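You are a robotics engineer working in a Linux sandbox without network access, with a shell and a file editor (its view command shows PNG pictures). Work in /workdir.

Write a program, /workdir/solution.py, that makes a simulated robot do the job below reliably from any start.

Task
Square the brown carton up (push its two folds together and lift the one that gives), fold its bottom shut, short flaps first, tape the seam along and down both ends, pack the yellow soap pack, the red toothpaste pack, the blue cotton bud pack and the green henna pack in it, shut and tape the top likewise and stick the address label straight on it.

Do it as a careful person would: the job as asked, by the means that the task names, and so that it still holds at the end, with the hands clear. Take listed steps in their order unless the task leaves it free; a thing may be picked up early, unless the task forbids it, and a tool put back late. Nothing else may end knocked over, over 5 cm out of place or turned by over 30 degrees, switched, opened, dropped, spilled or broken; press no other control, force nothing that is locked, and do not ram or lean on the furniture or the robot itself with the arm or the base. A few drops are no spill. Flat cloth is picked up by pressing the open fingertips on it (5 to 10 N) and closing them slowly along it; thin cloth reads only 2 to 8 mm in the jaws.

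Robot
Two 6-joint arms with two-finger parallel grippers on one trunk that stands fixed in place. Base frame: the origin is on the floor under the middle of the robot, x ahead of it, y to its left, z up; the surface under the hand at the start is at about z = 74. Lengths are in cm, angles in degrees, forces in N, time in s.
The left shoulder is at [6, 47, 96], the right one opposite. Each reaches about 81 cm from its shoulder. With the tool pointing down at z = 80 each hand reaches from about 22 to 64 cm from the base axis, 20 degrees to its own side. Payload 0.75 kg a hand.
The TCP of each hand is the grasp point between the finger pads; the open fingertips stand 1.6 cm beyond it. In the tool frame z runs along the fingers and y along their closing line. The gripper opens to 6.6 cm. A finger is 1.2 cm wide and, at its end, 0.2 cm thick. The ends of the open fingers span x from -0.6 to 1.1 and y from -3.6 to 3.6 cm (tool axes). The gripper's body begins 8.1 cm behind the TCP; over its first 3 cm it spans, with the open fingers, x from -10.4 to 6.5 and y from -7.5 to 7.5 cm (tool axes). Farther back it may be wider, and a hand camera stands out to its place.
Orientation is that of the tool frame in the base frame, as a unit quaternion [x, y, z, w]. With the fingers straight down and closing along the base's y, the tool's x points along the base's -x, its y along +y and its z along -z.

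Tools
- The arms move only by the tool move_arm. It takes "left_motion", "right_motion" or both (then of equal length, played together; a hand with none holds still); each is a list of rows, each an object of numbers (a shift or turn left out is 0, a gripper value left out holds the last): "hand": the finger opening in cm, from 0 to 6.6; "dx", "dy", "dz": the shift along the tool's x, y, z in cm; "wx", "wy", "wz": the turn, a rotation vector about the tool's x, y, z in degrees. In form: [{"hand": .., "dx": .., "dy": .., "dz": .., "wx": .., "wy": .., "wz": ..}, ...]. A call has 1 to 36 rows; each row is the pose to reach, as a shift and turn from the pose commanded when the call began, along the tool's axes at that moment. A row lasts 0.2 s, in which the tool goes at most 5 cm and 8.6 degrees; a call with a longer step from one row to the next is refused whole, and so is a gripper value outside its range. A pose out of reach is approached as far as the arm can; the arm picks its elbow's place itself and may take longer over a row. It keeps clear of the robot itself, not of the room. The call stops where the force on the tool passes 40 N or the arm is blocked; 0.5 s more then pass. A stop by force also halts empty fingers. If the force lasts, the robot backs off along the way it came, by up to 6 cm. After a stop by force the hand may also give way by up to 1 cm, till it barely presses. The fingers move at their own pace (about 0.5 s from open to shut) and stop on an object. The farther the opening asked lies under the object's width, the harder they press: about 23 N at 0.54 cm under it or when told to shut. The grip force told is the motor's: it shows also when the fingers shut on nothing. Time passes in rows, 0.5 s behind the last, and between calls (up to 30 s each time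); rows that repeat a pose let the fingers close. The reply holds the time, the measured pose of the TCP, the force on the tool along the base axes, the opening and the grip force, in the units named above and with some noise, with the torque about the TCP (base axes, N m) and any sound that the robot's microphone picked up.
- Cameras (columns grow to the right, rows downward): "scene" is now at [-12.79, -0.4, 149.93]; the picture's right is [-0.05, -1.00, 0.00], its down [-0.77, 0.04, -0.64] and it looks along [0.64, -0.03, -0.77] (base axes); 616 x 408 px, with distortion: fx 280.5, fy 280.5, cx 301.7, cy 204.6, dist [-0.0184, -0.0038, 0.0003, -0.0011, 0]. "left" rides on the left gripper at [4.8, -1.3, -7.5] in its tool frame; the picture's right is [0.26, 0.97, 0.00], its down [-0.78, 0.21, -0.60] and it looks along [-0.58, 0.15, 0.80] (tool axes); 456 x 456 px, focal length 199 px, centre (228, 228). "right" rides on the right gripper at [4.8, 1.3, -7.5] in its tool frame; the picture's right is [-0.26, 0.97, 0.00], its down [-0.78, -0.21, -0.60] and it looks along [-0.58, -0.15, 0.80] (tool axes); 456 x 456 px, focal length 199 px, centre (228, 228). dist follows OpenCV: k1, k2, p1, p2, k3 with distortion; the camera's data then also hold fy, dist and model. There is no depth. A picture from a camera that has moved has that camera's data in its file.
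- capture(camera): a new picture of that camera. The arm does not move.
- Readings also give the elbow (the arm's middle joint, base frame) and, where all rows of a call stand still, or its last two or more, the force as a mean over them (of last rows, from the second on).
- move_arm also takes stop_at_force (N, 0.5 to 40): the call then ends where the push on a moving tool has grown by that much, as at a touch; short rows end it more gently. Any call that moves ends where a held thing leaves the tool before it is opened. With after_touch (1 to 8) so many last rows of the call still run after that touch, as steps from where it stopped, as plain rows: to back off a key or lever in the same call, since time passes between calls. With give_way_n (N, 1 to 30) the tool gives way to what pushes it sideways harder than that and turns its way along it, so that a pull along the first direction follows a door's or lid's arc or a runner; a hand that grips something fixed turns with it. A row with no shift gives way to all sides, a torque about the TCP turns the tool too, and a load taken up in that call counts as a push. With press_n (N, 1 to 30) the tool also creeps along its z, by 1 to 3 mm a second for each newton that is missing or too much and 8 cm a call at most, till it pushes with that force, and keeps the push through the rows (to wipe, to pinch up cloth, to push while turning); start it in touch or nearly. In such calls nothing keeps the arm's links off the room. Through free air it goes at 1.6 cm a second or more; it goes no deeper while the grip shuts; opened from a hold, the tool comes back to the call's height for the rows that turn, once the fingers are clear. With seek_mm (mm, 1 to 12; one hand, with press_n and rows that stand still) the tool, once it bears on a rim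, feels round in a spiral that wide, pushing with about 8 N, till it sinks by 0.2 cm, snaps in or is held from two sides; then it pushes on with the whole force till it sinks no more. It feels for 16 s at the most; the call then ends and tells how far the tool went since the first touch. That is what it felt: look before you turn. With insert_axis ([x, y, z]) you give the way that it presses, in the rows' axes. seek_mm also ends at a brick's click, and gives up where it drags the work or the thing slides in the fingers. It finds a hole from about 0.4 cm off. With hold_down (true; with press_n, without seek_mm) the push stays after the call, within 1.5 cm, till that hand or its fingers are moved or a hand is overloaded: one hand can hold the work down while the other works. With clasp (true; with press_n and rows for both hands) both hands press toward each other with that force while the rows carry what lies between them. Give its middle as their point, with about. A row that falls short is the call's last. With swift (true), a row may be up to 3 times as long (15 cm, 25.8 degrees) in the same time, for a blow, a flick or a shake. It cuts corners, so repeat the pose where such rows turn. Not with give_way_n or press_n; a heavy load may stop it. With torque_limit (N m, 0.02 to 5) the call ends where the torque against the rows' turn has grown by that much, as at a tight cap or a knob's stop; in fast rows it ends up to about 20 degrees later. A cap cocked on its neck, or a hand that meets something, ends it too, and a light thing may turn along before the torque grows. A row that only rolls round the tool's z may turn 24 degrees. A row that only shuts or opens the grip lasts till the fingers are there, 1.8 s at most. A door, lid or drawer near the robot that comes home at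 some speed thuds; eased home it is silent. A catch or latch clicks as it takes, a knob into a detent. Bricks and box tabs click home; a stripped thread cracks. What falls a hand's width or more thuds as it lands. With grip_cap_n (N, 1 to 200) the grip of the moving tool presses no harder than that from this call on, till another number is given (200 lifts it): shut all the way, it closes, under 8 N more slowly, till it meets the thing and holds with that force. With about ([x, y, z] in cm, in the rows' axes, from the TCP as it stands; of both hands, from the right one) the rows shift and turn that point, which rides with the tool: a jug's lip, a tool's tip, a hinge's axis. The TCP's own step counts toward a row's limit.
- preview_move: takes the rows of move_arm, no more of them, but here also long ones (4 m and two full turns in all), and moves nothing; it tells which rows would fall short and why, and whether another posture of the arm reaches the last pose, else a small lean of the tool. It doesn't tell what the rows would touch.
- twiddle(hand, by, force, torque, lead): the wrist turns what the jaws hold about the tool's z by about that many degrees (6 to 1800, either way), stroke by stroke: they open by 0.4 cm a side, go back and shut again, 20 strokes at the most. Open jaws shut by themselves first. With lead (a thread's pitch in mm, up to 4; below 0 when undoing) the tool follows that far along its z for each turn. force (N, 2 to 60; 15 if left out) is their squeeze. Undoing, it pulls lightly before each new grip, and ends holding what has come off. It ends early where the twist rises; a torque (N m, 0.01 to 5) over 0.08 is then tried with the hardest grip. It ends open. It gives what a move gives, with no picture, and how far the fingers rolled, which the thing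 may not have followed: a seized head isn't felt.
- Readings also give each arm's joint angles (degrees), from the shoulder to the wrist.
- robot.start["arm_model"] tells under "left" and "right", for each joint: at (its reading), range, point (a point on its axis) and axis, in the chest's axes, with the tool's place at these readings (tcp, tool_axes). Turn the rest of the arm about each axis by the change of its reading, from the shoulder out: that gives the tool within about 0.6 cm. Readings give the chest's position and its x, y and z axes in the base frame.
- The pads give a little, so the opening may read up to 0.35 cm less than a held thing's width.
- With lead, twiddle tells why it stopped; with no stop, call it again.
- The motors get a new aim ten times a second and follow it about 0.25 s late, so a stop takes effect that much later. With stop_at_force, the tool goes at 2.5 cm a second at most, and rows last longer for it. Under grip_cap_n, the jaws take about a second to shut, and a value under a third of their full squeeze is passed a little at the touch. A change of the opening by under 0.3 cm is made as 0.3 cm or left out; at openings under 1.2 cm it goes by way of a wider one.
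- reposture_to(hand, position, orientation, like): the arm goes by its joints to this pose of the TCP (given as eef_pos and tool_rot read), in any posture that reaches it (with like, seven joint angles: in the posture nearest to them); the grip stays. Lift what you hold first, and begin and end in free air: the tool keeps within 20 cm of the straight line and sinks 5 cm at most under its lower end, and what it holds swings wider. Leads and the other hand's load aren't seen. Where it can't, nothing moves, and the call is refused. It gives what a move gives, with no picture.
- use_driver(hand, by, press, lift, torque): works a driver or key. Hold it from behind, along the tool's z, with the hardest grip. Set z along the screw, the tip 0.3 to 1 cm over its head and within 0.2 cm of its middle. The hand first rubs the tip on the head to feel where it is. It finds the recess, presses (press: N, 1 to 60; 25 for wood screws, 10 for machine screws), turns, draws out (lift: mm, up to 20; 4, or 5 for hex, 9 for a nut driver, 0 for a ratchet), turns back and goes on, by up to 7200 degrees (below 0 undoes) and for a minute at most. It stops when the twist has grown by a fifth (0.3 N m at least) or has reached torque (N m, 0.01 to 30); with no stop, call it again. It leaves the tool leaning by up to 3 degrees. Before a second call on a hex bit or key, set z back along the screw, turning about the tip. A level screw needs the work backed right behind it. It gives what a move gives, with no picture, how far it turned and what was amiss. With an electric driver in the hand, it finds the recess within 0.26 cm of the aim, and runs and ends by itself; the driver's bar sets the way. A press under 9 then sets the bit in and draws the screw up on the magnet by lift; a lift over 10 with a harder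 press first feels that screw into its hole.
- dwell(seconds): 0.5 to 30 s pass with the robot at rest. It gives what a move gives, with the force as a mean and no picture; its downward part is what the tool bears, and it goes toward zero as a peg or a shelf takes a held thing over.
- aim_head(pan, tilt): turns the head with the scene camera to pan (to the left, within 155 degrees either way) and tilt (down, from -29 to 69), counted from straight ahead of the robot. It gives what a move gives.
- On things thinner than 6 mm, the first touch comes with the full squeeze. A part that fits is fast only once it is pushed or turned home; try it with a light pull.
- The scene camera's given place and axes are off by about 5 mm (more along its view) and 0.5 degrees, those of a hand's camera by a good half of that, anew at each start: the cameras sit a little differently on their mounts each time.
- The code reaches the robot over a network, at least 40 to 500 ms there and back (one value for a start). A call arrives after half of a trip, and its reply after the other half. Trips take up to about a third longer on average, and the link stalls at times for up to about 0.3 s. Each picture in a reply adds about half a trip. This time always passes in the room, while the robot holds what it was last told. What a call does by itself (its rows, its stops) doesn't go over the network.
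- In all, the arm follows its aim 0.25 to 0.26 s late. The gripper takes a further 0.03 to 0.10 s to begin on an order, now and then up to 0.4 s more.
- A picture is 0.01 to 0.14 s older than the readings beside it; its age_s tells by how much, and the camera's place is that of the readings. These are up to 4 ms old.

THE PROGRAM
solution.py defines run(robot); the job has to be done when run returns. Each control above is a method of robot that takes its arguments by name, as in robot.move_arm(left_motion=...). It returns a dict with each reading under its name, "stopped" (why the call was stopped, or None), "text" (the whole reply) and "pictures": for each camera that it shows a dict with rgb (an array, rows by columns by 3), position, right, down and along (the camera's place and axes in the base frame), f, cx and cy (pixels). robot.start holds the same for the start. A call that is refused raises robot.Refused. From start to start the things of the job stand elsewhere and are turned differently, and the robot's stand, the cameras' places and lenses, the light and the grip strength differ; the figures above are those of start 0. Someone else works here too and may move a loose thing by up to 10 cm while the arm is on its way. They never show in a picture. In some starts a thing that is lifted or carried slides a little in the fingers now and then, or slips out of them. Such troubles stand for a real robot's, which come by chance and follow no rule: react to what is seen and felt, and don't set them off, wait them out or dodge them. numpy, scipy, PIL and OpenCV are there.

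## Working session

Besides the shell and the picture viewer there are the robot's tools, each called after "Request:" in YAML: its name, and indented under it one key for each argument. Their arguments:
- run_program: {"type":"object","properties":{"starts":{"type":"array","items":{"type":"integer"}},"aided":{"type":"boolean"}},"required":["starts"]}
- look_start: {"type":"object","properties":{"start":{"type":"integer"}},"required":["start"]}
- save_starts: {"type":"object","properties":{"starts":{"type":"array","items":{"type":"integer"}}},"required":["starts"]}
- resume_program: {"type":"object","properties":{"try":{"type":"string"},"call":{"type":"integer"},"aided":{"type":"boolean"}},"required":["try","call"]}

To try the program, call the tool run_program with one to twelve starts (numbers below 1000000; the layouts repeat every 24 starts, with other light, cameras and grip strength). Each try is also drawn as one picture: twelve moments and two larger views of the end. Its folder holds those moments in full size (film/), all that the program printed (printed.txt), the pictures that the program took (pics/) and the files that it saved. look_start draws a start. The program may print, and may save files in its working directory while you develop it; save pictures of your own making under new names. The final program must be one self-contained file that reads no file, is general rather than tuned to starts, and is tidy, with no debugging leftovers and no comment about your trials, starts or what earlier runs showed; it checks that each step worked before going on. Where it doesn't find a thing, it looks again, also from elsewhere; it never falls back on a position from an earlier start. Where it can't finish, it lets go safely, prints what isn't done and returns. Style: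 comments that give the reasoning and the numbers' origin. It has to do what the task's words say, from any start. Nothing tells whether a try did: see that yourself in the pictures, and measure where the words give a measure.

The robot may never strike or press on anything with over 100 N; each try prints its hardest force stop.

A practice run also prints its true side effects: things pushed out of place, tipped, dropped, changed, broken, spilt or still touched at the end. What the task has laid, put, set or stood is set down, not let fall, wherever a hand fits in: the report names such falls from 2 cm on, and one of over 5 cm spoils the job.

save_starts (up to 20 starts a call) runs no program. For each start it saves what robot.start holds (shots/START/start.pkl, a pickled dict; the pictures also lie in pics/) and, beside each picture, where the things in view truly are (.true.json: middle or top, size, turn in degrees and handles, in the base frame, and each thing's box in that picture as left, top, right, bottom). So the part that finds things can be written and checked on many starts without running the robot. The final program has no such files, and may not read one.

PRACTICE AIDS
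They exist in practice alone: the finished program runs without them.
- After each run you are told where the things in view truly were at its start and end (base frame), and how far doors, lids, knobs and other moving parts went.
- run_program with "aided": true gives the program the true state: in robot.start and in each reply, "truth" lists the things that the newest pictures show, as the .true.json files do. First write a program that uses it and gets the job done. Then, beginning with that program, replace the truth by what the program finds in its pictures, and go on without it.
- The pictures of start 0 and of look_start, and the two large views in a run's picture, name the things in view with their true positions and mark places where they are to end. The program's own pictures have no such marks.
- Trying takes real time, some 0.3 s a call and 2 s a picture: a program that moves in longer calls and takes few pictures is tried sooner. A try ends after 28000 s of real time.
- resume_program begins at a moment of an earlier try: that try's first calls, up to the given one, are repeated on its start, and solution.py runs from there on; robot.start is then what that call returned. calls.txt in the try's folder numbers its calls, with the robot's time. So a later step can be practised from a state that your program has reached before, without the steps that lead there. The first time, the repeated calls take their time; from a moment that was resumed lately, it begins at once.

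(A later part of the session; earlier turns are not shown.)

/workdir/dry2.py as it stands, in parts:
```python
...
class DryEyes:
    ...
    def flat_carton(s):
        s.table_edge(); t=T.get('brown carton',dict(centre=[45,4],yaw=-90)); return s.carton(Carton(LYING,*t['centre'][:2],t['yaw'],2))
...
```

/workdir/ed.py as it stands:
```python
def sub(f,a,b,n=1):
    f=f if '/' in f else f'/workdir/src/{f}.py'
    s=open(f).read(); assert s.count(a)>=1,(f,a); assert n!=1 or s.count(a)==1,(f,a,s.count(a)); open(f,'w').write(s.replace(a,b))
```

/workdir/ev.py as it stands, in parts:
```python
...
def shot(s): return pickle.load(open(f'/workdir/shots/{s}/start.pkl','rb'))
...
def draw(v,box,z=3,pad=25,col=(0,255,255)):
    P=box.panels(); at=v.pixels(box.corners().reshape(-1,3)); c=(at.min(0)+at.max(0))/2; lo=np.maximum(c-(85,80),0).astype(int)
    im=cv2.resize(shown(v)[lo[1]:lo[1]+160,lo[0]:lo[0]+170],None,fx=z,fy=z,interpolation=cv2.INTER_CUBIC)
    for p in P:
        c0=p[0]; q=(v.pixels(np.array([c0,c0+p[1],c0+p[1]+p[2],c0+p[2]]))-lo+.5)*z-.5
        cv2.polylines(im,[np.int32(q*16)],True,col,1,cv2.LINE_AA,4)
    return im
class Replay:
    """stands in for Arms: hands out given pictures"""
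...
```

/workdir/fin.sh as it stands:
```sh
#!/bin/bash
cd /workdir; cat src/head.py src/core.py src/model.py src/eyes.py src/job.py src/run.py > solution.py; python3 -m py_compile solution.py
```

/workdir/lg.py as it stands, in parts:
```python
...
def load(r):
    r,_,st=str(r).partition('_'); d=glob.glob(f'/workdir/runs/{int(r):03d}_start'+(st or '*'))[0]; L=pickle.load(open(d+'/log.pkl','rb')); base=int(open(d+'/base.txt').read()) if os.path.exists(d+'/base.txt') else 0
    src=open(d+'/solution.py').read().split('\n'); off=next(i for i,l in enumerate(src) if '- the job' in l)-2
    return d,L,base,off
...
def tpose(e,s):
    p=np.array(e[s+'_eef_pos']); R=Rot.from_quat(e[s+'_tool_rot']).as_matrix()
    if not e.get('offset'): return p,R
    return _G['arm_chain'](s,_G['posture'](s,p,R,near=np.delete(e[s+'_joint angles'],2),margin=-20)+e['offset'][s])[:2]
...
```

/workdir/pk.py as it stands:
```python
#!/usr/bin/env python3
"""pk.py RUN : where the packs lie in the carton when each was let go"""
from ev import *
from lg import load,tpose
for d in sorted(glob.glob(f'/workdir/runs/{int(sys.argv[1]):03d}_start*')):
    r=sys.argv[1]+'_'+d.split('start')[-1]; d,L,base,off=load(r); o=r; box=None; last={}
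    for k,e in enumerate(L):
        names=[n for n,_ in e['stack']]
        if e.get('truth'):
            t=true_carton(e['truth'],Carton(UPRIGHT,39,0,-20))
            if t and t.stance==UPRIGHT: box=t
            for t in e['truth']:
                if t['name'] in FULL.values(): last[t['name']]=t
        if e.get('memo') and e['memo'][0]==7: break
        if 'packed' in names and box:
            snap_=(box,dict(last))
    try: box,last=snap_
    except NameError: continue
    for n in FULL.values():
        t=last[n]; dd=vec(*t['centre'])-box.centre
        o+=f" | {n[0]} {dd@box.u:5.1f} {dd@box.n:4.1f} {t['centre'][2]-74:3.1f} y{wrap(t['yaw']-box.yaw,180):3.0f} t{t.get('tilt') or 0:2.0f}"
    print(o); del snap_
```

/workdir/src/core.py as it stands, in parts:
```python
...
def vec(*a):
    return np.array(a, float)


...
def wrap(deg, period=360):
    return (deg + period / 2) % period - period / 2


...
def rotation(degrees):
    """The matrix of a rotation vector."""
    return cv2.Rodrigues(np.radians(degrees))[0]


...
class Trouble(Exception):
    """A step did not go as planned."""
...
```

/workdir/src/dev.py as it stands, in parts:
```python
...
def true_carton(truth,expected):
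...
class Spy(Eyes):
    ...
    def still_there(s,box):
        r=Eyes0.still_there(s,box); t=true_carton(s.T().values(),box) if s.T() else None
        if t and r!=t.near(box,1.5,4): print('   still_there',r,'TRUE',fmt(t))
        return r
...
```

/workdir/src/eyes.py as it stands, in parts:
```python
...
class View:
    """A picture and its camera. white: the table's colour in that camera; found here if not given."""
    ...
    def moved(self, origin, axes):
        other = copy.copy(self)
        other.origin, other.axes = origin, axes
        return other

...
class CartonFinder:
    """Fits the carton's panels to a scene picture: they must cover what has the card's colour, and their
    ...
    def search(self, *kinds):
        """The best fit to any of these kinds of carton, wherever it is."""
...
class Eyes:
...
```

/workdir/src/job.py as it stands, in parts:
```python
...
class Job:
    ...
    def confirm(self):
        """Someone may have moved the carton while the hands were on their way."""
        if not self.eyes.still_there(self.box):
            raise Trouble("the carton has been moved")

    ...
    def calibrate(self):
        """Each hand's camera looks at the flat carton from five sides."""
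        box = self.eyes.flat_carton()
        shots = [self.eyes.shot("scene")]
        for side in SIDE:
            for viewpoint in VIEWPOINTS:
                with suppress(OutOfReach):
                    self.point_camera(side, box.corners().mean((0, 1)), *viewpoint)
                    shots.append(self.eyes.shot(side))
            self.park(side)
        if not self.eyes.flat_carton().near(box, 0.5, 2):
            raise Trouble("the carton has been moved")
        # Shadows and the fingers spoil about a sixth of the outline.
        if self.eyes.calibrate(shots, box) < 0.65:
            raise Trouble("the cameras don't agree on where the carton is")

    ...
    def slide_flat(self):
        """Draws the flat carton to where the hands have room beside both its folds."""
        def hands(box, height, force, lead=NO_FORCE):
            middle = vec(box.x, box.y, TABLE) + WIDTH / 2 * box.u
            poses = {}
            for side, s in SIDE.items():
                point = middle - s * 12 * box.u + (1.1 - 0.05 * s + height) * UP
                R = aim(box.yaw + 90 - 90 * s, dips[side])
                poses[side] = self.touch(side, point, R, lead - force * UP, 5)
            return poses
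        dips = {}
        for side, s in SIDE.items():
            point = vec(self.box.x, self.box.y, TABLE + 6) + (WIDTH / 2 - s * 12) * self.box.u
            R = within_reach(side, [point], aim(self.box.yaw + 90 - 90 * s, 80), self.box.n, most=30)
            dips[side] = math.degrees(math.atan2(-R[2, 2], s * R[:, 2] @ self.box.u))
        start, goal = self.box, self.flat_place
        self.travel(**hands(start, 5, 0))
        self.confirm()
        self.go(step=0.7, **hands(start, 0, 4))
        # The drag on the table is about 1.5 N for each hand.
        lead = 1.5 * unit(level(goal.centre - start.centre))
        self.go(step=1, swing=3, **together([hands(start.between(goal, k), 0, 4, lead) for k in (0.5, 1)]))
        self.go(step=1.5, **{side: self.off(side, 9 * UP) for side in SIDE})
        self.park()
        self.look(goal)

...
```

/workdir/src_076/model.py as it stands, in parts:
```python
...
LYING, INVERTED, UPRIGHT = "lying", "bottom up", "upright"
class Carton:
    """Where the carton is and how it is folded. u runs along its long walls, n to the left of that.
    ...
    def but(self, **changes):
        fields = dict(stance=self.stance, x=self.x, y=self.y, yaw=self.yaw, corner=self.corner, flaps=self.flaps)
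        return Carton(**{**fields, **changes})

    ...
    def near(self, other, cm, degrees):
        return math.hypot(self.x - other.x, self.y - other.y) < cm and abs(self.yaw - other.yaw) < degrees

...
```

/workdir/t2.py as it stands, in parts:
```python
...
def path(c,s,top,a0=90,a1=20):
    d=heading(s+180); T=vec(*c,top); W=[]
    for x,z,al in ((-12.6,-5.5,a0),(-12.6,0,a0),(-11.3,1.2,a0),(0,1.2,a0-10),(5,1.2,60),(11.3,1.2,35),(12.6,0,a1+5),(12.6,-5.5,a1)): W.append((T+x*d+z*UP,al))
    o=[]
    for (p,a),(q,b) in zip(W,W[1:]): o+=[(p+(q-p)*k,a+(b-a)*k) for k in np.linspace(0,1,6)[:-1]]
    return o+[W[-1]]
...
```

```bash
cd /workdir && for r in 073 075 076 080; do python3 -W ignore pk.py $r; done 2>&1
```

```text
073_0 | y  -1.2  3.1 2.2 y -6 t 3 | r  -2.6 -3.4 2.3 y -0 t 0 | b  -2.6  3.4 5.7 y -1 t 3 | g  -2.5 -3.7 5.6 y -0 t 0
073_10 | y  -2.3  2.9 2.3 y -4 t 4 | r  -2.0 -3.7 2.3 y  0 t 0 | b  -2.1  3.9 5.6 y -6 t 4 | g  -2.4 -3.3 5.6 y -1 t 0
073_11 | y  -1.5  3.7 2.2 y -1 t 3 | r  -2.4 -3.8 2.3 y -0 t 0 | b  -2.2  3.6 5.7 y -6 t 3 | g  -2.5 -3.5 5.6 y -1 t 0
073_12 | y  -2.1  2.7 2.2 y -2 t 4 | r  -2.2 -3.7 2.3 y  0 t 0 | b  -2.1  3.7 5.7 y -2 t 4 | g  -2.3 -3.4 5.6 y -1 t 0
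073_14 | y  -1.8  3.1 2.2 y -3 t 3 | r  -1.5 -3.4 2.3 y  1 t 0 | b  -2.2  3.9 5.7 y -1 t 3 | g  -2.0 -3.3 5.6 y -0 t 0
073_17 | y  -1.6  2.9 2.3 y -1 t 4 | r  -2.2 -3.7 2.4 y -0 t 1 | b  -2.4  3.7 5.7 y -3 t 4 | g  -2.1 -3.5 5.7 y  1 t 1
073_18 | y  -1.7  2.9 2.2 y -4 t 3 | r  -1.8 -3.5 2.3 y -2 t 0 | b  -1.8  3.9 5.6 y -4 t 3 | g  -2.5 -3.3 5.6 y -0 t 0
073_19 | y  -1.6  3.6 2.2 y -1 t 3 | r  -1.9 -3.6 2.4 y -1 t 0 | b  -1.8  4.2 5.6 y -7 t 3 | g  -2.3 -3.2 5.7 y -2 t 0
Traceback (most recent call last):
  File "/workdir/pk.py", line 6, in <module>
    r=sys.argv[1]+'_'+d.split('start')[-1]; d,L,base,off=load(r); o=r; box=None; last={}
                                                         ~~~~^^^
  File "/workdir/lg.py", line 7, in load
    r,_,st=str(r).partition('_'); d=glob.glob(f'/workdir/runs/{int(r):03d}_start'+(st or '*'))[0]; L=pickle.load(open(d+'/log.pkl','rb')); base=int(open(d+'/base.txt').read()) if os.path.exists(d+'/base.txt') else 0
                                                                                                                 ~~~~^^^^^^^^^^^^^^^^^^^
FileNotFoundError: [Errno 2] No such file or directory: '/workdir/runs/075_start35/log.pkl'
076_27 | y  -2.2  2.8 2.2 y -3 t 4 | r  -2.2 -3.9 2.3 y -0 t 0 | b  -2.4  3.3 5.7 y -2 t 4 | g  -2.4 -3.7 5.6 y -2 t 0
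076_29 | y  -1.9  3.1 2.2 y -7 t 4 | r  -3.2 -3.2 2.3 y -1 t 3 | b  -2.1  3.5 5.7 y -1 t 4 | g  -2.1 -3.4 5.6 y  0 t 3
076_32 | y  -1.5  3.2 2.2 y -2 t 3 | r  -2.0 -3.6 2.3 y -1 t 0 | b  -1.7  3.4 5.6 y -7 t 3 | g  -2.8 -3.5 5.6 y -2 t 0
076_33 | y  -1.8  3.4 2.2 y -1 t 3 | r  -2.3 -3.5 2.4 y -0 t 0 | b  -2.2  3.5 5.7 y -1 t 3 | g  -1.9 -3.6 5.7 y -1 t 0
076_34 | y  -1.9  3.0 2.2 y -2 t 4 | r  -1.9 -3.7 2.3 y  1 t 0 | b  -1.9  4.1 5.6 y -2 t 4 | g  -2.2 -3.3 5.6 y -1 t 0
076_35 | y  -2.0  3.2 2.2 y -4 t 4 | r  -2.0 -3.3 2.3 y -0 t 0 | b  -2.1  3.8 5.6 y -2 t 4 | g  -2.3 -3.4 5.6 y -2 t 0
076_36 | y  -1.5  3.4 2.2 y -5 t 3 | r  -1.6 -3.3 2.4 y -2 t 0 | b  -2.1  4.0 5.7 y -5 t 3 | g  -2.1 -3.4 5.7 y -3 t 0
076_37 | y  -1.9  3.1 2.2 y -6 t 3 | r  -1.4 -3.5 2.3 y  0 t 0 | b  -1.3  4.0 5.6 y -3 t 4 | g  -2.1 -3.3 5.6 y -2 t 0
076_38 | y  -1.5  3.0 2.2 y -6 t 3 | r  -2.8 -3.5 2.3 y  0 t 0 | b  -2.7  4.0 5.7 y -4 t 3 | g  -2.8 -3.3 5.6 y -2 t 0
076_39 | y  -1.9  2.8 2.2 y -3 t 4 | r  -2.1 -3.7 2.3 y  1 t 0 | b  -2.1  3.5 5.7 y -1 t 4 | g  -2.4 -3.6 5.6 y -0 t 0
076_41 | y  -1.3  2.9 2.2 y -4 t 3 | r  -2.6 -3.7 2.3 y  1 t 0 | b  -2.4  3.6 5.7 y -6 t 3 | g  -2.5 -3.5 5.6 y -1 t 0
076_43 | y  -1.9  2.7 2.2 y -2 t 4 | r  -2.5 -3.7 2.3 y -1 t 0 | b  -2.1  4.0 5.7 y -4 t 4 | g  -2.5 -3.3 5.6 y -1 t 0
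080_0 | y  -1.8  3.3 2.2 y -4 t 4 | r  -2.6 -3.2 2.3 y -0 t 0 | b  -2.0  4.0 5.6 y -6 t 4 | g  -2.7 -3.1 5.6 y -1 t 0
080_1 | y  -1.9  3.2 2.2 y -1 t 4 | r  -2.5 -3.4 2.3 y -2 t 0 | b  -2.4  3.7 5.7 y -4 t 4 | g  -2.5 -3.4 5.6 y -3 t 0
080_16 | y  -1.8  3.3 2.2 y  1 t 4 | r  -3.0 -1.4 2.3 y  2 t 3 | b  -2.1  3.8 5.7 y -2 t 4 | g  -2.4 -5.5 3.2 y  1 t90
080_18 | y  -1.7  2.4 2.2 y -9 t 3 | r  -2.3 -3.5 2.3 y -2 t 0 | b  -2.5  3.6 5.7 y  2 t 3 | g  -2.5 -3.3 5.6 y -2 t 0
080_2 | y  -1.1  3.0 2.2 y -4 t 3 | r  -2.5 -3.6 2.3 y -1 t 0 | b  -2.1  3.5 5.7 y -6 t 3 | g  -2.4 -3.6 5.6 y -2 t 0
080_30 | y  -1.1  3.2 2.2 y -2 t 3 | r  -2.0 -4.0 2.3 y  2 t 0 | b  -1.9  3.5 5.6 y -6 t 3 | g  -2.0 -3.4 5.6 y -2 t 0
080_4 | y  -1.5  2.9 2.2 y -4 t 3 | r  -2.1 -3.6 2.3 y -2 t 0 | b  -2.6  4.0 5.7 y -5 t 3 | g  -2.5 -3.3 5.6 y -4 t 0
080_7 | y  -1.5  2.7 2.2 y -6 t 3 | r  -2.2 -3.4 2.3 y  0 t 0 | b  -2.0  4.2 5.7 y -5 t 3 | g  -2.6 -3.1 5.6 y  0 t 0
```

```bash
cd /workdir && cat > /tmp/a.py <<'P'
import sys; sys.path.insert(0,'/workdir')
from ev import *
from lg import load,tpose
d,L,base,off=load(sys.argv[1]); name=sys.argv[2]; box=None
for k,e in enumerate(L):
    if not e.get('truth'): continue
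    t=true_carton(e['truth'],Carton(UPRIGHT,39,0,-20))
    if t and t.stance==UPRIGHT: box=t
    T={t['name']:t for t in e['truth']}
    if box and int(sys.argv[3])<=k+1<=int(sys.argv[4]) and name in T and 'left_eef_pos' in e:
        t=T[name]; dd=vec(*t['centre'])-box.centre; p,R=tpose(e,'left'); h=p-box.centre
        print(k+1,[s for s in e['stack'] if s[0] not in('g','call','play','go')][:1],f"pack {dd@box.u:5.1f} {dd@box.n:4.1f} {t['centre'][2]-74:3.1f} y{wrap(t['yaw']-box.yaw,180):3.0f} t{t.get('tilt') or 0:2.0f} hand {h@box.u:5.1f} {h@box.n:4.1f} {p[2]-74:3.1f} open {e['left_opening']} box {box.x:.1f},{box.y:.1f},{box.yaw:.0f}", e.get('expected',''))
P
python3 -W ignore /tmp/a.py 80_16 "red toothpaste pack" 225 255; python3 -W ignore /tmp/a.py 80_16 "green henna pack" 288 300
```

```text
225 [('settle', 987)] pack  -8.8 29.8 2.4 y-78 t 0 hand  -3.5  1.8 13.4 open 5.15 box 40.8,-0.7,-16 
226 [('step', 1704)] pack  -8.8 29.8 2.4 y-78 t 0 hand  -2.9  1.8 4.4 open 5.15 box 40.7,-0.7,-16 
227 [('jaws', 990)] pack  -8.8 29.9 2.4 y-78 t 0 hand  -3.0  1.8 3.9 open 5.94 box 40.8,-0.7,-16 
228 [('step', 1707)] pack  -8.8 29.9 2.4 y-78 t 0 hand  -4.3  0.8 20.4 open 5.94 box 40.8,-0.7,-16 
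230 [('look_inside', 1713)] pack  -8.8 29.9 2.4 y-78 t 0 hand  -9.9 22.1 24.6 open 5.94 box 40.8,-0.7,-16 
231 [('travel', 242)] pack  -7.9 30.1 2.4 y-80 t 0 hand -12.5 44.8 30.8 open 5.94 box 40.9,-0.8,-14 
233 [('travel', 242)] pack  -8.8 29.9 2.4 y-78 t 0 hand  -9.2 29.2 14.2 open 6.6 box 40.8,-0.7,-16 
235 [('approach', 1032)] pack  -8.8 29.9 2.4 y-78 t 0 hand  -9.1 29.3 7.7 open 6.6 box 40.8,-0.7,-16 
237 [('approach', 1035)] pack  -8.8 29.9 2.4 y-78 t 0 hand  -9.1 29.2 6.7 open 6.6 box 40.8,-0.7,-16 
238 [('settle', 987)] pack  -8.8 29.9 2.4 y-78 t 0 hand  -9.2 29.2 6.4 open 6.6 box 40.8,-0.7,-16 
239 [('settle', 987)] pack  -8.8 29.9 2.4 y-78 t 0 hand  -9.3 29.3 6.3 open 6.6 box 40.8,-0.7,-16 
240 [('take_pack', 1660)] pack  -8.8 29.9 2.4 y-78 t 0 hand  -9.1 29.2 3.6 open 6.6 box 40.8,-0.7,-16 
241 [('jaws', 990)] pack  -8.9 29.8 2.4 y-78 t 0 hand  -9.1 29.2 3.5 open 3.66 box 40.8,-0.7,-16 
242 [('take_pack', 1665)] pack  -8.9 30.4 18.7 y-78 t 1 hand  -9.1 29.6 19.8 open 3.66 box 40.8,-0.7,-16 
244 [('step', 1700)] pack  -3.4 -1.9 18.4 y -1 t 9 hand  -3.6 -2.2 19.7 open 3.66 box 40.8,-0.7,-16 
246 [('step', 1702)] pack  -2.9 -2.4 12.6 y -1 t 9 hand  -3.0 -2.6 13.9 open 3.66 box 40.8,-0.7,-16 
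247 [('settle', 987)] pack  -3.1 -2.5 12.4 y  0 t 9 hand  -3.2 -2.8 13.7 open 3.66 box 40.8,-0.7,-16 
248 [('settle', 987)] pack  -3.2 -2.6 12.2 y  0 t 9 hand  -3.3 -2.8 13.4 open 3.66 box 40.8,-0.7,-16 
249 [('step', 1704)] pack  -3.0 -3.5 3.1 y  0 t11 hand  -3.0 -3.6 4.3 open 3.66 box 41.0,-0.9,-16 
250 [('jaws', 990)] pack  -2.9 -3.6 2.6 y  3 t 5 hand  -3.1 -3.9 3.9 open 4.46 box 41.0,-0.7,-17 
251 [('step', 1707)] pack  -2.9 -3.3 2.6 y  3 t 5 hand  -3.6 -2.4 20.6 open 4.46 box 41.0,-0.7,-17 
253 [('look_inside', 1713)] pack  -2.9 -2.9 2.6 y  3 t 5 hand -10.1 18.4 24.3 open 4.46 box 41.0,-0.7,-17 
254 [('travel', 242)] pack  -3.1 -2.3 2.5 y  1 t 4 hand -13.5 44.8 30.2 open 4.46 box 41.1,-0.7,-15 
288 [('take_pack', 1665)] pack  -3.2 44.3 18.6 y-77 t 1 hand  -3.4 43.9 19.9 open 4.85 box 41.0,-0.7,-17 
290 [('step', 1700)] pack  -3.3 -2.4 18.5 y -0 t 9 hand  -3.7 -2.6 19.7 open 4.85 box 41.0,-0.7,-17 
292 [('step', 1702)] pack  -3.0 -2.7 12.5 y -0 t 9 hand  -3.4 -2.9 13.7 open 4.85 box 41.0,-0.7,-17 
293 [('settle', 987)] pack  -3.0 -2.7 12.4 y -0 t 9 hand  -3.4 -2.9 13.6 open 4.85 box 41.0,-0.7,-17 
294 [('settle', 987)] pack  -2.9 -2.8 12.6 y -0 t 9 hand  -3.3 -3.0 13.8 open 4.85 box 41.0,-0.7,-17 
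295 [('step', 1704)] pack  -2.3 -3.4 6.3 y -0 t10 hand  -2.6 -3.6 7.4 open 4.85 box 41.0,-0.7,-17 
296 [('jaws', 990)] pack  -2.1 -3.6 5.6 y -0 t 3 hand  -2.7 -3.6 7.4 open 5.68 box 41.0,-0.7,-17 
297 [('step', 1707)] pack  -2.4 -5.6 3.2 y  1 t90 hand  -3.4 -2.5 20.7 open 5.68 box 41.0,-0.7,-17 
299 [('look_inside', 1713)] pack  -2.4 -5.6 3.2 y  1 t90 hand  -9.2 18.3 24.6 open 5.68 box 41.0,-0.7,-17 
300 [('travel', 242)] pack  -2.7 -5.5 3.2 y -1 t90 hand -13.2 45.0 30.8 open 5.68 box 41.1,-0.7,-15 
```

```bash
cd /workdir && cat > /tmp/b.py <<'P'
import sys; sys.path.insert(0,'/workdir')
from ev import *
from lg import load,tpose
ims=[]
for r in sys.argv[1:]:
    d,L,base,off=load(r); o=[]; white=None
    for k,e in enumerate(L[:90]):
        names=[n for n,_ in e['stack']]
        if e['call']=='capture' and 'flat_carton' in names:
            pic=dict(e['pic']); pic['rgb']=cv2.imdecode(np.frombuffer(pic['rgb'],np.uint8),-1)
            v=View(pic,white); white=v.white
            er=e['error']['scene']; v=v.moved(v.origin+er[:3],rotation(er[3:])@v.axes)
            f=CartonFinder(v); b,s=f.search(Carton(LYING,40,0,-90,corner=2))
            o.append(f"{k+1}: {b.x:.2f},{b.y:.2f} y{b.yaw:.1f} c{b.corner:.1f} s{s:.0f}")
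            if len(sys.argv)==2: ims.append(draw(v,b))
    print(r,' | '.join(o),flush=True)
if ims: cv2.imwrite('/workdir/v/a.png',np.hstack(ims[:3])[...,::-1])
P
python3 -W ignore /tmp/b.py 80_7
```

```text
80_7 3: 41.03,0.24 y-73.5 c2.0 s5696 | 37: 40.35,-0.03 y-73.7 c2.0 s5601 | 40: 40.75,-0.06 y-74.5 c2.1 s5688 | 74: 40.77,-0.08 y-74.5 c2.0 s5706 | 80: 41.14,0.83 y-73.3 c2.0 s5751
```

View /workdir/v/a.png

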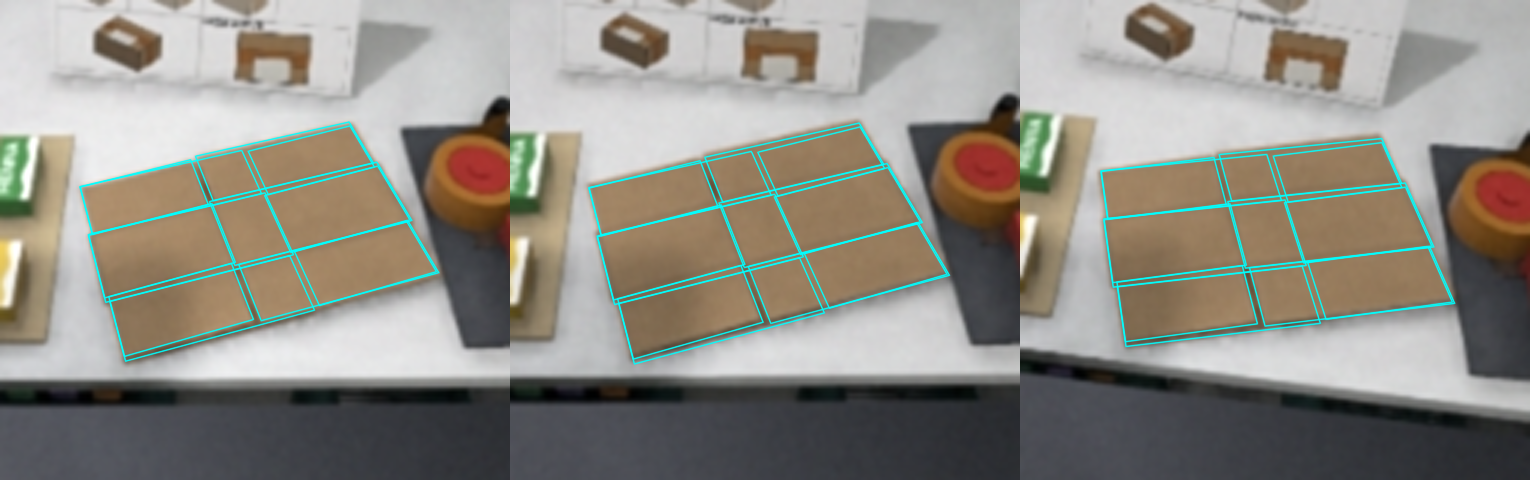

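```bash
cd /workdir && python3 -W ignore /tmp/b.py 80_0 80_1 80_2 80_4 80_16 80_18 80_30 76_27 76_29 76_32 76_33 76_34 76_35 76_36 76_37 76_38 76_39 76_41 76_43
```

```text
80_0 3: 38.90,2.17 y-88.4 c2.8 s7597 | 37: 38.91,2.21 y-88.6 c3.8 s7590 | 43: 39.89,2.24 y-88.5 c4.0 s7573
80_1 3: 45.36,5.76 y-79.4 c2.0 s8699 | 37: 45.68,5.80 y-80.1 c2.0 s8642 | 43: 45.52,6.54 y-80.4 c2.0 s8631
80_2 3: 42.44,1.61 y-90.3 c2.0 s8116 | 37: 42.44,1.63 y-90.2 c2.0 s8109 | 43: 43.21,1.86 y-90.0 c2.0 s8060
80_4 3: 48.20,5.40 y-103.2 c2.0 s5542 | 37: 48.51,5.30 y-101.8 c2.0 s5554 | 43: 47.80,5.09 y-101.8 c2.0 s5593
80_16 3: 49.31,4.39 y-99.6 c2.0 s6369 | 37: 49.29,4.40 y-99.6 c2.0 s6406 | 43: 48.62,3.79 y-99.4 c2.0 s6420
80_18 3: 47.67,5.89 y-100.1 c2.0 s7233 | 37: 47.70,5.88 y-100.2 c2.0 s7197 | 43: 48.47,5.96 y-100.0 c2.0 s7205
80_30 3: 42.86,2.97 y-83.2 c2.6 s8269 | 37: 43.07,3.08 y-82.6 c4.2 s8280 | 43: 42.69,1.74 y-82.9 c2.0 s8264
76_27 3: 43.05,5.57 y-80.3 c2.0 s5301 | 37: 43.01,5.54 y-80.3 c2.0 s5403 | 43: 43.69,5.13 y-79.8 c2.0 s5388
76_29 3: 45.38,5.71 y-76.7 c2.0 s6569 | 37: 45.33,5.68 y-76.8 c2.0 s6695 | 43: 46.29,5.31 y-76.1 c2.0 s6688
76_32 3: 45.64,1.52 y-92.5 c2.0 s8538 | 37: 45.65,1.49 y-92.5 c2.0 s8487 | 43: 46.30,2.05 y-92.4 c2.0 s8408
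76_33 3: 46.62,5.50 y-92.4 c2.0 s6246 | 37: 46.59,5.51 y-92.3 c2.0 s6239 | 43: 45.29,6.76 y-91.8 c2.0 s6212
76_34 3: 44.60,5.24 y-75.5 c2.0 s8596 | 37: 44.60,5.24 y-75.5 c2.1 s8576 | 43: 44.05,6.19 y-75.2 c2.0 s8555
76_35 3: 37.40,5.01 y-87.0 c2.9 s7804 | 37: 37.41,5.01 y-87.0 c2.9 s7687 | 43: 36.97,5.65 y-87.1 c2.0 s7672
76_36 3: 38.39,1.45 y-63.1 c2.2 s10198 | 37: 38.36,1.45 y-63.1 c2.5 s10159 | 43: 37.86,0.58 y-62.8 c2.0 s10130
76_37 3: 42.30,6.47 y-83.8 c3.4 s6365 | 37: 42.34,6.48 y-84.0 c3.7 s6330 | 43: 41.62,4.83 y-84.9 c2.0 s6400
76_38 3: 49.76,7.17 y-87.2 c2.0 s6394 | 37: 49.74,7.17 y-87.0 c2.0 s6410 | 43: 49.15,6.55 y-87.8 c2.0 s6395
76_39 3: 41.95,2.16 y-98.6 c2.0 s8660 | 37: 41.94,2.16 y-98.6 c2.0 s8655 | 43: 42.09,1.13 y-98.6 c2.0 s8639
76_41 3: 36.42,6.87 y-97.2 c2.0 s9659 | 37: 36.42,6.85 y-97.2 c2.0 s9632 | 43: 37.08,5.85 y-97.5 c3.9 s9652
76_43 3: 48.83,1.60 y-89.7 c2.0 s4896 | 37: 48.86,1.59 y-89.7 c2.0 s4825 | 43: 48.78,1.61 y-89.7 c2.0 s4860
```

```bash
cd /workdir && python3 - <<'P'
from ed import sub
sub('job','''        box = self.eyes.flat_carton()
        shots = [self.eyes.shot("scene")]''','''        box = self.box = self.eyes.flat_carton()
        shots = [self.eyes.shot("scene")]''')
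sub('job','''        if not self.eyes.flat_carton().near(box, 0.5, 2):
            raise Trouble("the carton has been moved")
        # Shadows''','''        self.confirm()
        # Shadows''')
P
cat > /tmp/c.py <<'P'
import sys; sys.path.insert(0,'/workdir')
from ev import *
from lg import load,tpose
for r in sys.argv[1:]:
    d,L,base,off=load(r); pics=[]
    for k,e in enumerate(L[:40]):
        names=[n for n,_ in e['stack']]
        if e['call']=='capture' and 'flat_carton' in names:
            pic=dict(e['pic']); pic['rgb']=cv2.imdecode(np.frombuffer(pic['rgb'],np.uint8),-1); pics.append(pic)
    A=Replay(shot(0)); E=Eyes(A); A.pics['scene']=pics[0]; b=E.flat_carton(); A.pics['scene']=pics[1]
    print(r,E.still_there(b),[int(E.still_there(b.but(x=b.x+dx,y=b.y+dy,yaw=b.yaw+dw))) for dx,dy,dw in ((1.5,0,0),(-1.5,0,0),(0,1.5,0),(0,-1.5,0),(0,0,6),(5,5,0),(-7,7,20))],flush=True)
P
python3 -W ignore /tmp/c.py 80_7 80_0 80_1 80_2 80_4 80_16 80_18 80_30 76_27 76_29 76_32 76_33 76_34 76_35 76_36 76_37 76_38 76_39 76_41 76_43
```

```text
80_7 True [0, 0, 0, 0, 0, 0, 0]
80_0 True [0, 0, 0, 0, 0, 0, 0]
80_1 True [0, 0, 0, 0, 0, 0, 0]
80_2 True [0, 0, 0, 0, 0, 0, 0]
80_4 True [0, 0, 0, 0, 0, 0, 0]
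80_16 True [0, 0, 0, 0, 0, 0, 0]
80_18 True [0, 0, 0, 0, 0, 0, 0]
80_30 True [0, 0, 0, 0, 0, 0, 0]
76_27 True [0, 0, 0, 0, 0, 0, 0]
76_29 True [0, 0, 0, 0, 0, 0, 0]
76_32 True [0, 0, 0, 0, 0, 0, 0]
76_33 True [0, 0, 0, 0, 0, 0, 0]
76_34 True [0, 0, 0, 0, 0, 0, 0]
76_35 True [0, 0, 0, 0, 0, 0, 0]
76_36 True [0, 0, 0, 0, 0, 0, 0]
76_37 True [0, 0, 0, 0, 0, 0, 0]
76_38 True [0, 0, 0, 0, 0, 0, 0]
76_39 True [0, 0, 0, 0, 0, 0, 0]
76_41 True [0, 0, 0, 0, 0, 0, 0]
76_43 True [0, 0, 0, 0, 0, 0, 0]
```

```bash
cd /workdir && ./fin.sh && cp -r src src_081 && cp solution.py src_081/solution.py && head -20 solution.py && tail -16 solution.py && grep -n -E "open\(|pickle|truth|VERB" solution.py; md5sum solution.py
```

```text
"""Sets up a flat carton, tapes its bottom, packs it, tapes its top and labels it.

The arms' readings are off by a centimetre or more, so the cameras and the joints are first calibrated on the
flat carton. From then on a model of the carton's walls and flaps is fitted to a scene picture after each step:
that tells whether the step worked, and where the next one has to go. Packs, tape gun and label are found by
colour and shape, and once more by the hand's camera just before they are gripped.

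Lengths are in cm, angles in degrees and forces in N, in the base frame unless said otherwise."""
import copy
import math
from contextlib import suppress
from functools import partial
import numpy as np
import cv2
from scipy.spatial.transform import Rotation as Rot
from scipy.optimize import least_squares, minimize

UP = np.array([0.0, 0.0, 1.0])
SHOULDER = {"left": np.array([6.0, 47.0, 96.0]), "right": np.array([6.0, -47.0, 96.0])}
SIDE = {"left": 1.0, "right": -1.0}
                ("shutting and taping the top", self.tape),
                ("sticking the label on", self.label)]


def run(robot):
    job = Job(robot)
    steps = job.steps()
    for k, (_, step) in enumerate(steps):
        try:
            step()
        except Exception as error:      # whatever the cause, the hands must let go and get clear
            print(f"Giving up: {error}. Not done: {', '.join(what for what, _ in steps[k:])}.")
            with suppress(Trouble):
                job.withdraw()
            return
    print("The carton is packed, taped and labelled.")
70460d21f2478d8834b9695def0616fa  solution.py
```

Request:
run_program:
  starts: [20,21,22,23,42,44,48,51,53,57,60,64]

```text
start 20: the program ran to its end; ended at 918 s after 444 calls; force stops 0; side effects: none; picture: runs/081_start20/film.png
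truly, at the start (base frame, cm): brown carton middle [37.7, 5.7, 74.2], turned -106.0 degrees; yellow soap pack middle [32.4, 25.9, 76.4], turned 2.0 degrees; brown carton inside top [33.6, 6.8, 81.8], turned -106.0 degrees; red toothpaste pack middle [34.5, 34.9, 76.4], turned 2.0 degrees; blue cotton bud pack middle [49.7, 35.3, 76.6], turned 2.0 degrees; green henna pack middle [47.4, 26.3, 76.5], turned 2.0 degrees; address label middle [44.8, -47.8, 82.3], turned -87.0 degrees; brown carton back bottom flap middle [25.3, -6.4, 75.1], turned to 0.0 degrees (shut 90.0, open 0.0); brown carton back wall middle [33.6, -8.7, 75.1], turned to 178.0 degrees (shut 90.0, open 0.0); brown carton front bottom flap middle [29.4, 8.1, 74.2], turned to 0.0 degrees (shut 90.0, open 0.0); beige parts board middle [40.8, 30.1, 74.4], turned -88.0 degrees; brown carton left bottom flap middle [30.7, 11.3, 74.8], turned to 0.0 degrees (shut 90.0, open 0.0); brown carton back top flap middle [41.9, -11.1, 75.1], turned to 0.0 degrees (shut 90.0, open 0.0); brown carton left wall middle [38.6, 9.1, 74.8], turned to 2.0 degrees (shut 90.0, open 0.0); brown carton front top flap middle [46.0, 3.3, 74.2], turned to 0.0 degrees (shut 90.0, open 0.0); brown carton left top flap middle [46.6, 6.8, 74.8], turned to 0.0 degrees (shut 90.0, open 0.0)
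truly, at the end (base frame, cm): brown carton middle [42.4, -15.9, 79.0], turned 179.0 degrees; yellow soap pack middle [41.2, -5.4, 76.2], turned -7.0 degrees; red toothpaste pack middle [39.8, -11.7, 76.3], turned -2.0 degrees; blue cotton bud pack middle [40.4, -4.9, 79.6], turned -7.0 degrees; green henna pack middle [39.1, -11.6, 79.6], turned -1.0 degrees; address label middle [42.7, -11.4, 84.0], turned -89.0 degrees; red tape gun middle [41.4, -33.3, 77.7], turned 4.0 degrees; label feeder middle [47.4, -47.6, 78.5], turned -87.0 degrees; black parts board middle [40.9, -40.9, 74.4], turned -87.0 degrees; brown carton front top flap middle [42.4, -12.0, 83.8], turned to 90.3 degrees (shut 90.0, open 0.0); beige parts board middle [40.8, 30.1, 74.4], turned -88.0 degrees; yellow t-shirt middle [61.9, 51.2, 77.4], its own corners (two of the hem, then the upper outer ends) [[57.9, 49.0, 74.5], [61.6, 48.8, 74.6], [68.2, 43.3, 74.5], [61.7, 57.3, 77.8]], the middle of its top edge [66.5, 53.5, 74.6], 19% lying open; white wash tub middle [61.8, 50.0, 78.0], turned -90.0 degrees; brown carton right top flap middle [35.0, -8.1, 83.4], turned to 90.0 degrees (shut 90.0, open 0.0); brown carton left top flap middle [49.9, -8.3, 82.5], turned to 104.1 degrees (shut 90.0, open 0.0); brown carton front bottom flap middle [42.4, -12.0, 74.2], turned to 90.0 degrees (shut 90.0, open 0.0)
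truly, parts that move: brown carton back bottom flap turns from 90 (shut) to 0 (open) degrees: 0 at the start, 0 to 91.2 on the way, 90 at the end; brown carton back wall turns from 90 (shut) to 0 (open) degrees: 178 at the start, 45 to 178 on the way, 90.8 at the end; brown carton front bottom flap turns from 90 (shut) to 0 (open) degrees: 0 at the start, 0 to 90.9 on the way, 90 at the end; brown carton left bottom flap turns from 90 (shut) to 0 (open) degrees: 0 at the start, 0 to 172 on the way, 89.7 at the end; brown carton back top flap turns from 90 (shut) to 0 (open) degrees: 0 at the start, -99.1 to 90.8 on the way, 90.2 at the end; brown carton left wall turns from 90 (shut) to 0 (open) degrees: 2 at the start, 2 to 135 on the way, 89.2 at the end; brown carton front top flap turns from 90 (shut) to 0 (open) degrees: 0 at the start, -101.5 to 91.4 on the way, 90.3 at the end; brown carton left top flap turns from 90 (shut) to 0 (open) degrees: 0 at the start, 0 to 172 on the way, 104.1 at the end
The carton is packed, taped and labelled.

start 21: the program ran to its end; ended at 458 s after 193 calls; force stops 2, the hardest at 40 N; side effects: none; picture: runs/081_start21/film.png
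truly, at the start (base frame, cm): yellow soap pack middle [35.3, 21.8, 76.4], turned 0.0 degrees; brown carton inside top [42.5, 1.9, 81.8], turned -105.0 degrees; red toothpaste pack middle [37.6, 30.8, 76.4], turned 0.0 degrees; blue cotton bud pack middle [52.8, 30.8, 76.6], turned 0.0 degrees; green henna pack middle [50.3, 21.8, 76.5], turned 0.0 degrees; address label middle [48.4, -48.6, 82.3], turned -91.0 degrees; brown carton back bottom flap middle [34.2, -11.4, 75.1], turned to 0.0 degrees (shut 90.0, open 0.0); brown carton back wall middle [42.6, -13.7, 75.1], turned to 178.0 degrees (shut 90.0, open 0.0); brown carton front bottom flap middle [38.2, 3.0, 74.2], turned to 0.0 degrees (shut 90.0, open 0.0); brown carton left bottom flap middle [39.5, 6.3, 74.8], turned to 0.0 degrees (shut 90.0, open 0.0); brown carton left wall middle [47.4, 4.1, 74.8], turned to 2.0 degrees (shut 90.0, open 0.0); brown carton back top flap middle [50.9, -16.0, 75.1], turned to 0.0 degrees (shut 90.0, open 0.0); brown carton front top flap middle [54.8, -1.5, 74.2], turned to 0.0 degrees (shut 90.0, open 0.0); brown carton left top flap middle [55.4, 2.0, 74.8], turned to 0.0 degrees (shut 90.0, open 0.0); beige parts board middle [43.8, 25.8, 74.4], turned -90.0 degrees; red tape gun middle [45.1, -34.7, 77.7], turned -1.0 degrees
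truly, at the end (base frame, cm): brown carton middle [34.4, -18.1, 86.4], turned -33.0 degrees; yellow soap pack middle [35.3, 21.8, 76.4], turned 0.0 degrees; brown carton inside top [38.7, -11.7, 90.6], turned -33.0 degrees; red toothpaste pack middle [37.6, 30.8, 76.4], turned 0.0 degrees; blue cotton bud pack middle [52.8, 30.8, 76.6], turned 0.0 degrees; green henna pack middle [50.3, 21.8, 76.5], turned 0.0 degrees; address label middle [48.4, -48.6, 82.3], turned -91.0 degrees; label feeder middle [51.0, -48.7, 78.5], turned -91.0 degrees; red tape gun middle [41.8, -38.5, 77.7], turned 12.0 degrees; black parts board middle [45.0, -41.6, 74.4], turned -91.0 degrees; brown carton front bottom flap middle [36.1, -15.5, 93.5], turned to 53.7 degrees (shut 90.0, open 0.0); brown carton right bottom flap middle [45.3, -15.9, 89.9], turned to 104.3 degrees (shut 90.0, open 0.0); brown carton right wall middle [48.3, -18.0, 86.4], turned to 87.3 degrees (shut 90.0, open 0.0); beige parts board middle [43.8, 25.8, 74.4], turned -90.0 degrees; yellow t-shirt middle [66.9, 46.2, 77.4], its own corners (two of the hem, then the upper outer ends) [[62.9, 44.0, 74.5], [66.6, 43.8, 74.6], [73.2, 38.3, 74.5], [66.7, 52.3, 77.8]], the middle of its top edge [71.5, 48.5, 74.6], 19% lying open; white wash tub middle [66.8, 45.0, 78.0], turned -90.0 degrees
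truly, parts that move: brown carton back bottom flap turns from 90 (shut) to 0 (open) degrees: 0 at the start, 0 to 91 on the way, 53.6 at the end; brown carton back wall turns from 90 (shut) to 0 (open) degrees: 178 at the start, 45 to 178 on the way, 92.7 at the end; brown carton front bottom flap turns from 90 (shut) to 0 (open) degrees: 0 at the start, 0 to 91 on the way, 53.7 at the end; brown carton left bottom flap turns from 90 (shut) to 0 (open) degrees: 0 at the start, 0 to 172 on the way, 104.4 at the end; brown carton left wall turns from 90 (shut) to 0 (open) degrees: 2 at the start, 2 to 135 on the way, 87.3 at the end; brown carton back top flap turns from 90 (shut) to 0 (open) degrees: 0 at the start, -1.2 to 2.3 on the way, 0.8 at the end; brown carton front top flap turns from 90 (shut) to 0 (open) degrees: 0 at the start, -0.9 to 2.8 on the way, 0.8 at the end; brown carton left top flap turns from 90 (shut) to 0 (open) degrees: 0 at the start, 0 to 0 on the way, 0 at the end
taping: stopped in row 8 (right hand): the held thing left the tool; the commanded pose is now the measured one
taping: stopped in row 3 (right hand): the force on the tool passed its limit at 40 N (the readings are from after the stop); the commanded pose is now the measured one
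taping: stopped in row 3 (right hand): the force on the tool passed its limit at 40 N (the readings are from after the stop); the commanded pose is now the measured one
Giving up: taping did not work. Not done: shutting and taping the bottom, turning it over, packing, shutting and taping the top, sticking the label on.

start 22: the program ran to its end; ended at 970 s after 437 calls; force stops 0; side effects: none; picture: runs/081_start22/film.png
truly, at the start (base frame, cm): yellow soap pack middle [40.3, 26.8, 76.4], turned 0.0 degrees; brown carton inside top [40.7, 7.5, 81.8], turned -101.0 degrees; red toothpaste pack middle [42.6, 35.8, 76.4], turned 0.0 degrees; blue cotton bud pack middle [57.8, 35.8, 76.6], turned 0.0 degrees; green henna pack middle [55.3, 26.8, 76.5], turned 0.0 degrees; address label middle [56.0, -47.4, 82.3], turned -89.0 degrees; brown carton back bottom flap middle [33.4, -6.3, 75.1], turned to 0.0 degrees (shut 90.0, open 0.0); brown carton back wall middle [41.9, -8.0, 75.1], turned to 178.0 degrees (shut 90.0, open 0.0); brown carton back top flap middle [50.4, -9.7, 75.1], turned to 0.0 degrees (shut 90.0, open 0.0); brown carton front bottom flap middle [36.4, 8.4, 74.2], turned to 0.0 degrees (shut 90.0, open 0.0); beige parts board middle [48.8, 30.8, 74.4], turned -90.0 degrees; brown carton left bottom flap middle [37.5, 11.8, 74.8], turned to 0.0 degrees (shut 90.0, open 0.0); brown carton left wall middle [45.6, 10.2, 74.8], turned to 2.0 degrees (shut 90.0, open 0.0); brown carton front top flap middle [53.3, 5.0, 74.2], turned to 0.0 degrees (shut 90.0, open 0.0); brown carton left top flap middle [53.6, 8.5, 74.8], turned to 0.0 degrees (shut 90.0, open 0.0); red tape gun middle [52.2, -33.6, 77.7], turned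 1.0 degrees
truly, at the end (base frame, cm): brown carton middle [42.3, -16.4, 79.0], turned 178.0 degrees; yellow soap pack middle [41.7, -5.5, 76.2], turned -10.0 degrees; red toothpaste pack middle [40.2, -12.2, 76.3], turned -4.0 degrees; blue cotton bud pack middle [41.0, -4.2, 79.6], turned -10.0 degrees; green henna pack middle [39.9, -12.1, 79.6], turned -5.0 degrees; address label middle [42.5, -11.8, 84.0], turned -91.0 degrees; red tape gun middle [52.9, -34.3, 77.7], turned 0.0 degrees; black parts board middle [52.4, -40.5, 74.4], turned -89.0 degrees; label feeder middle [58.6, -47.3, 78.5], turned -89.0 degrees; brown carton front top flap middle [42.5, -12.6, 83.8], turned to 90.3 degrees (shut 90.0, open 0.0); beige parts board middle [48.8, 30.8, 74.4], turned -90.0 degrees; brown carton right top flap middle [35.1, -8.4, 83.4], turned to 90.0 degrees (shut 90.0, open 0.0); brown carton left top flap middle [49.9, -9.1, 82.7], turned to 101.1 degrees (shut 90.0, open 0.0); brown carton front bottom flap middle [42.5, -12.6, 74.2], turned to 90.0 degrees (shut 90.0, open 0.0); brown carton back top flap middle [42.5, -4.9, 83.8], turned to 90.1 degrees (shut 90.0, open 0.0); brown carton right wall middle [31.3, -8.3, 79.0], turned to 88.8 degrees (shut 90.0, open 0.0)
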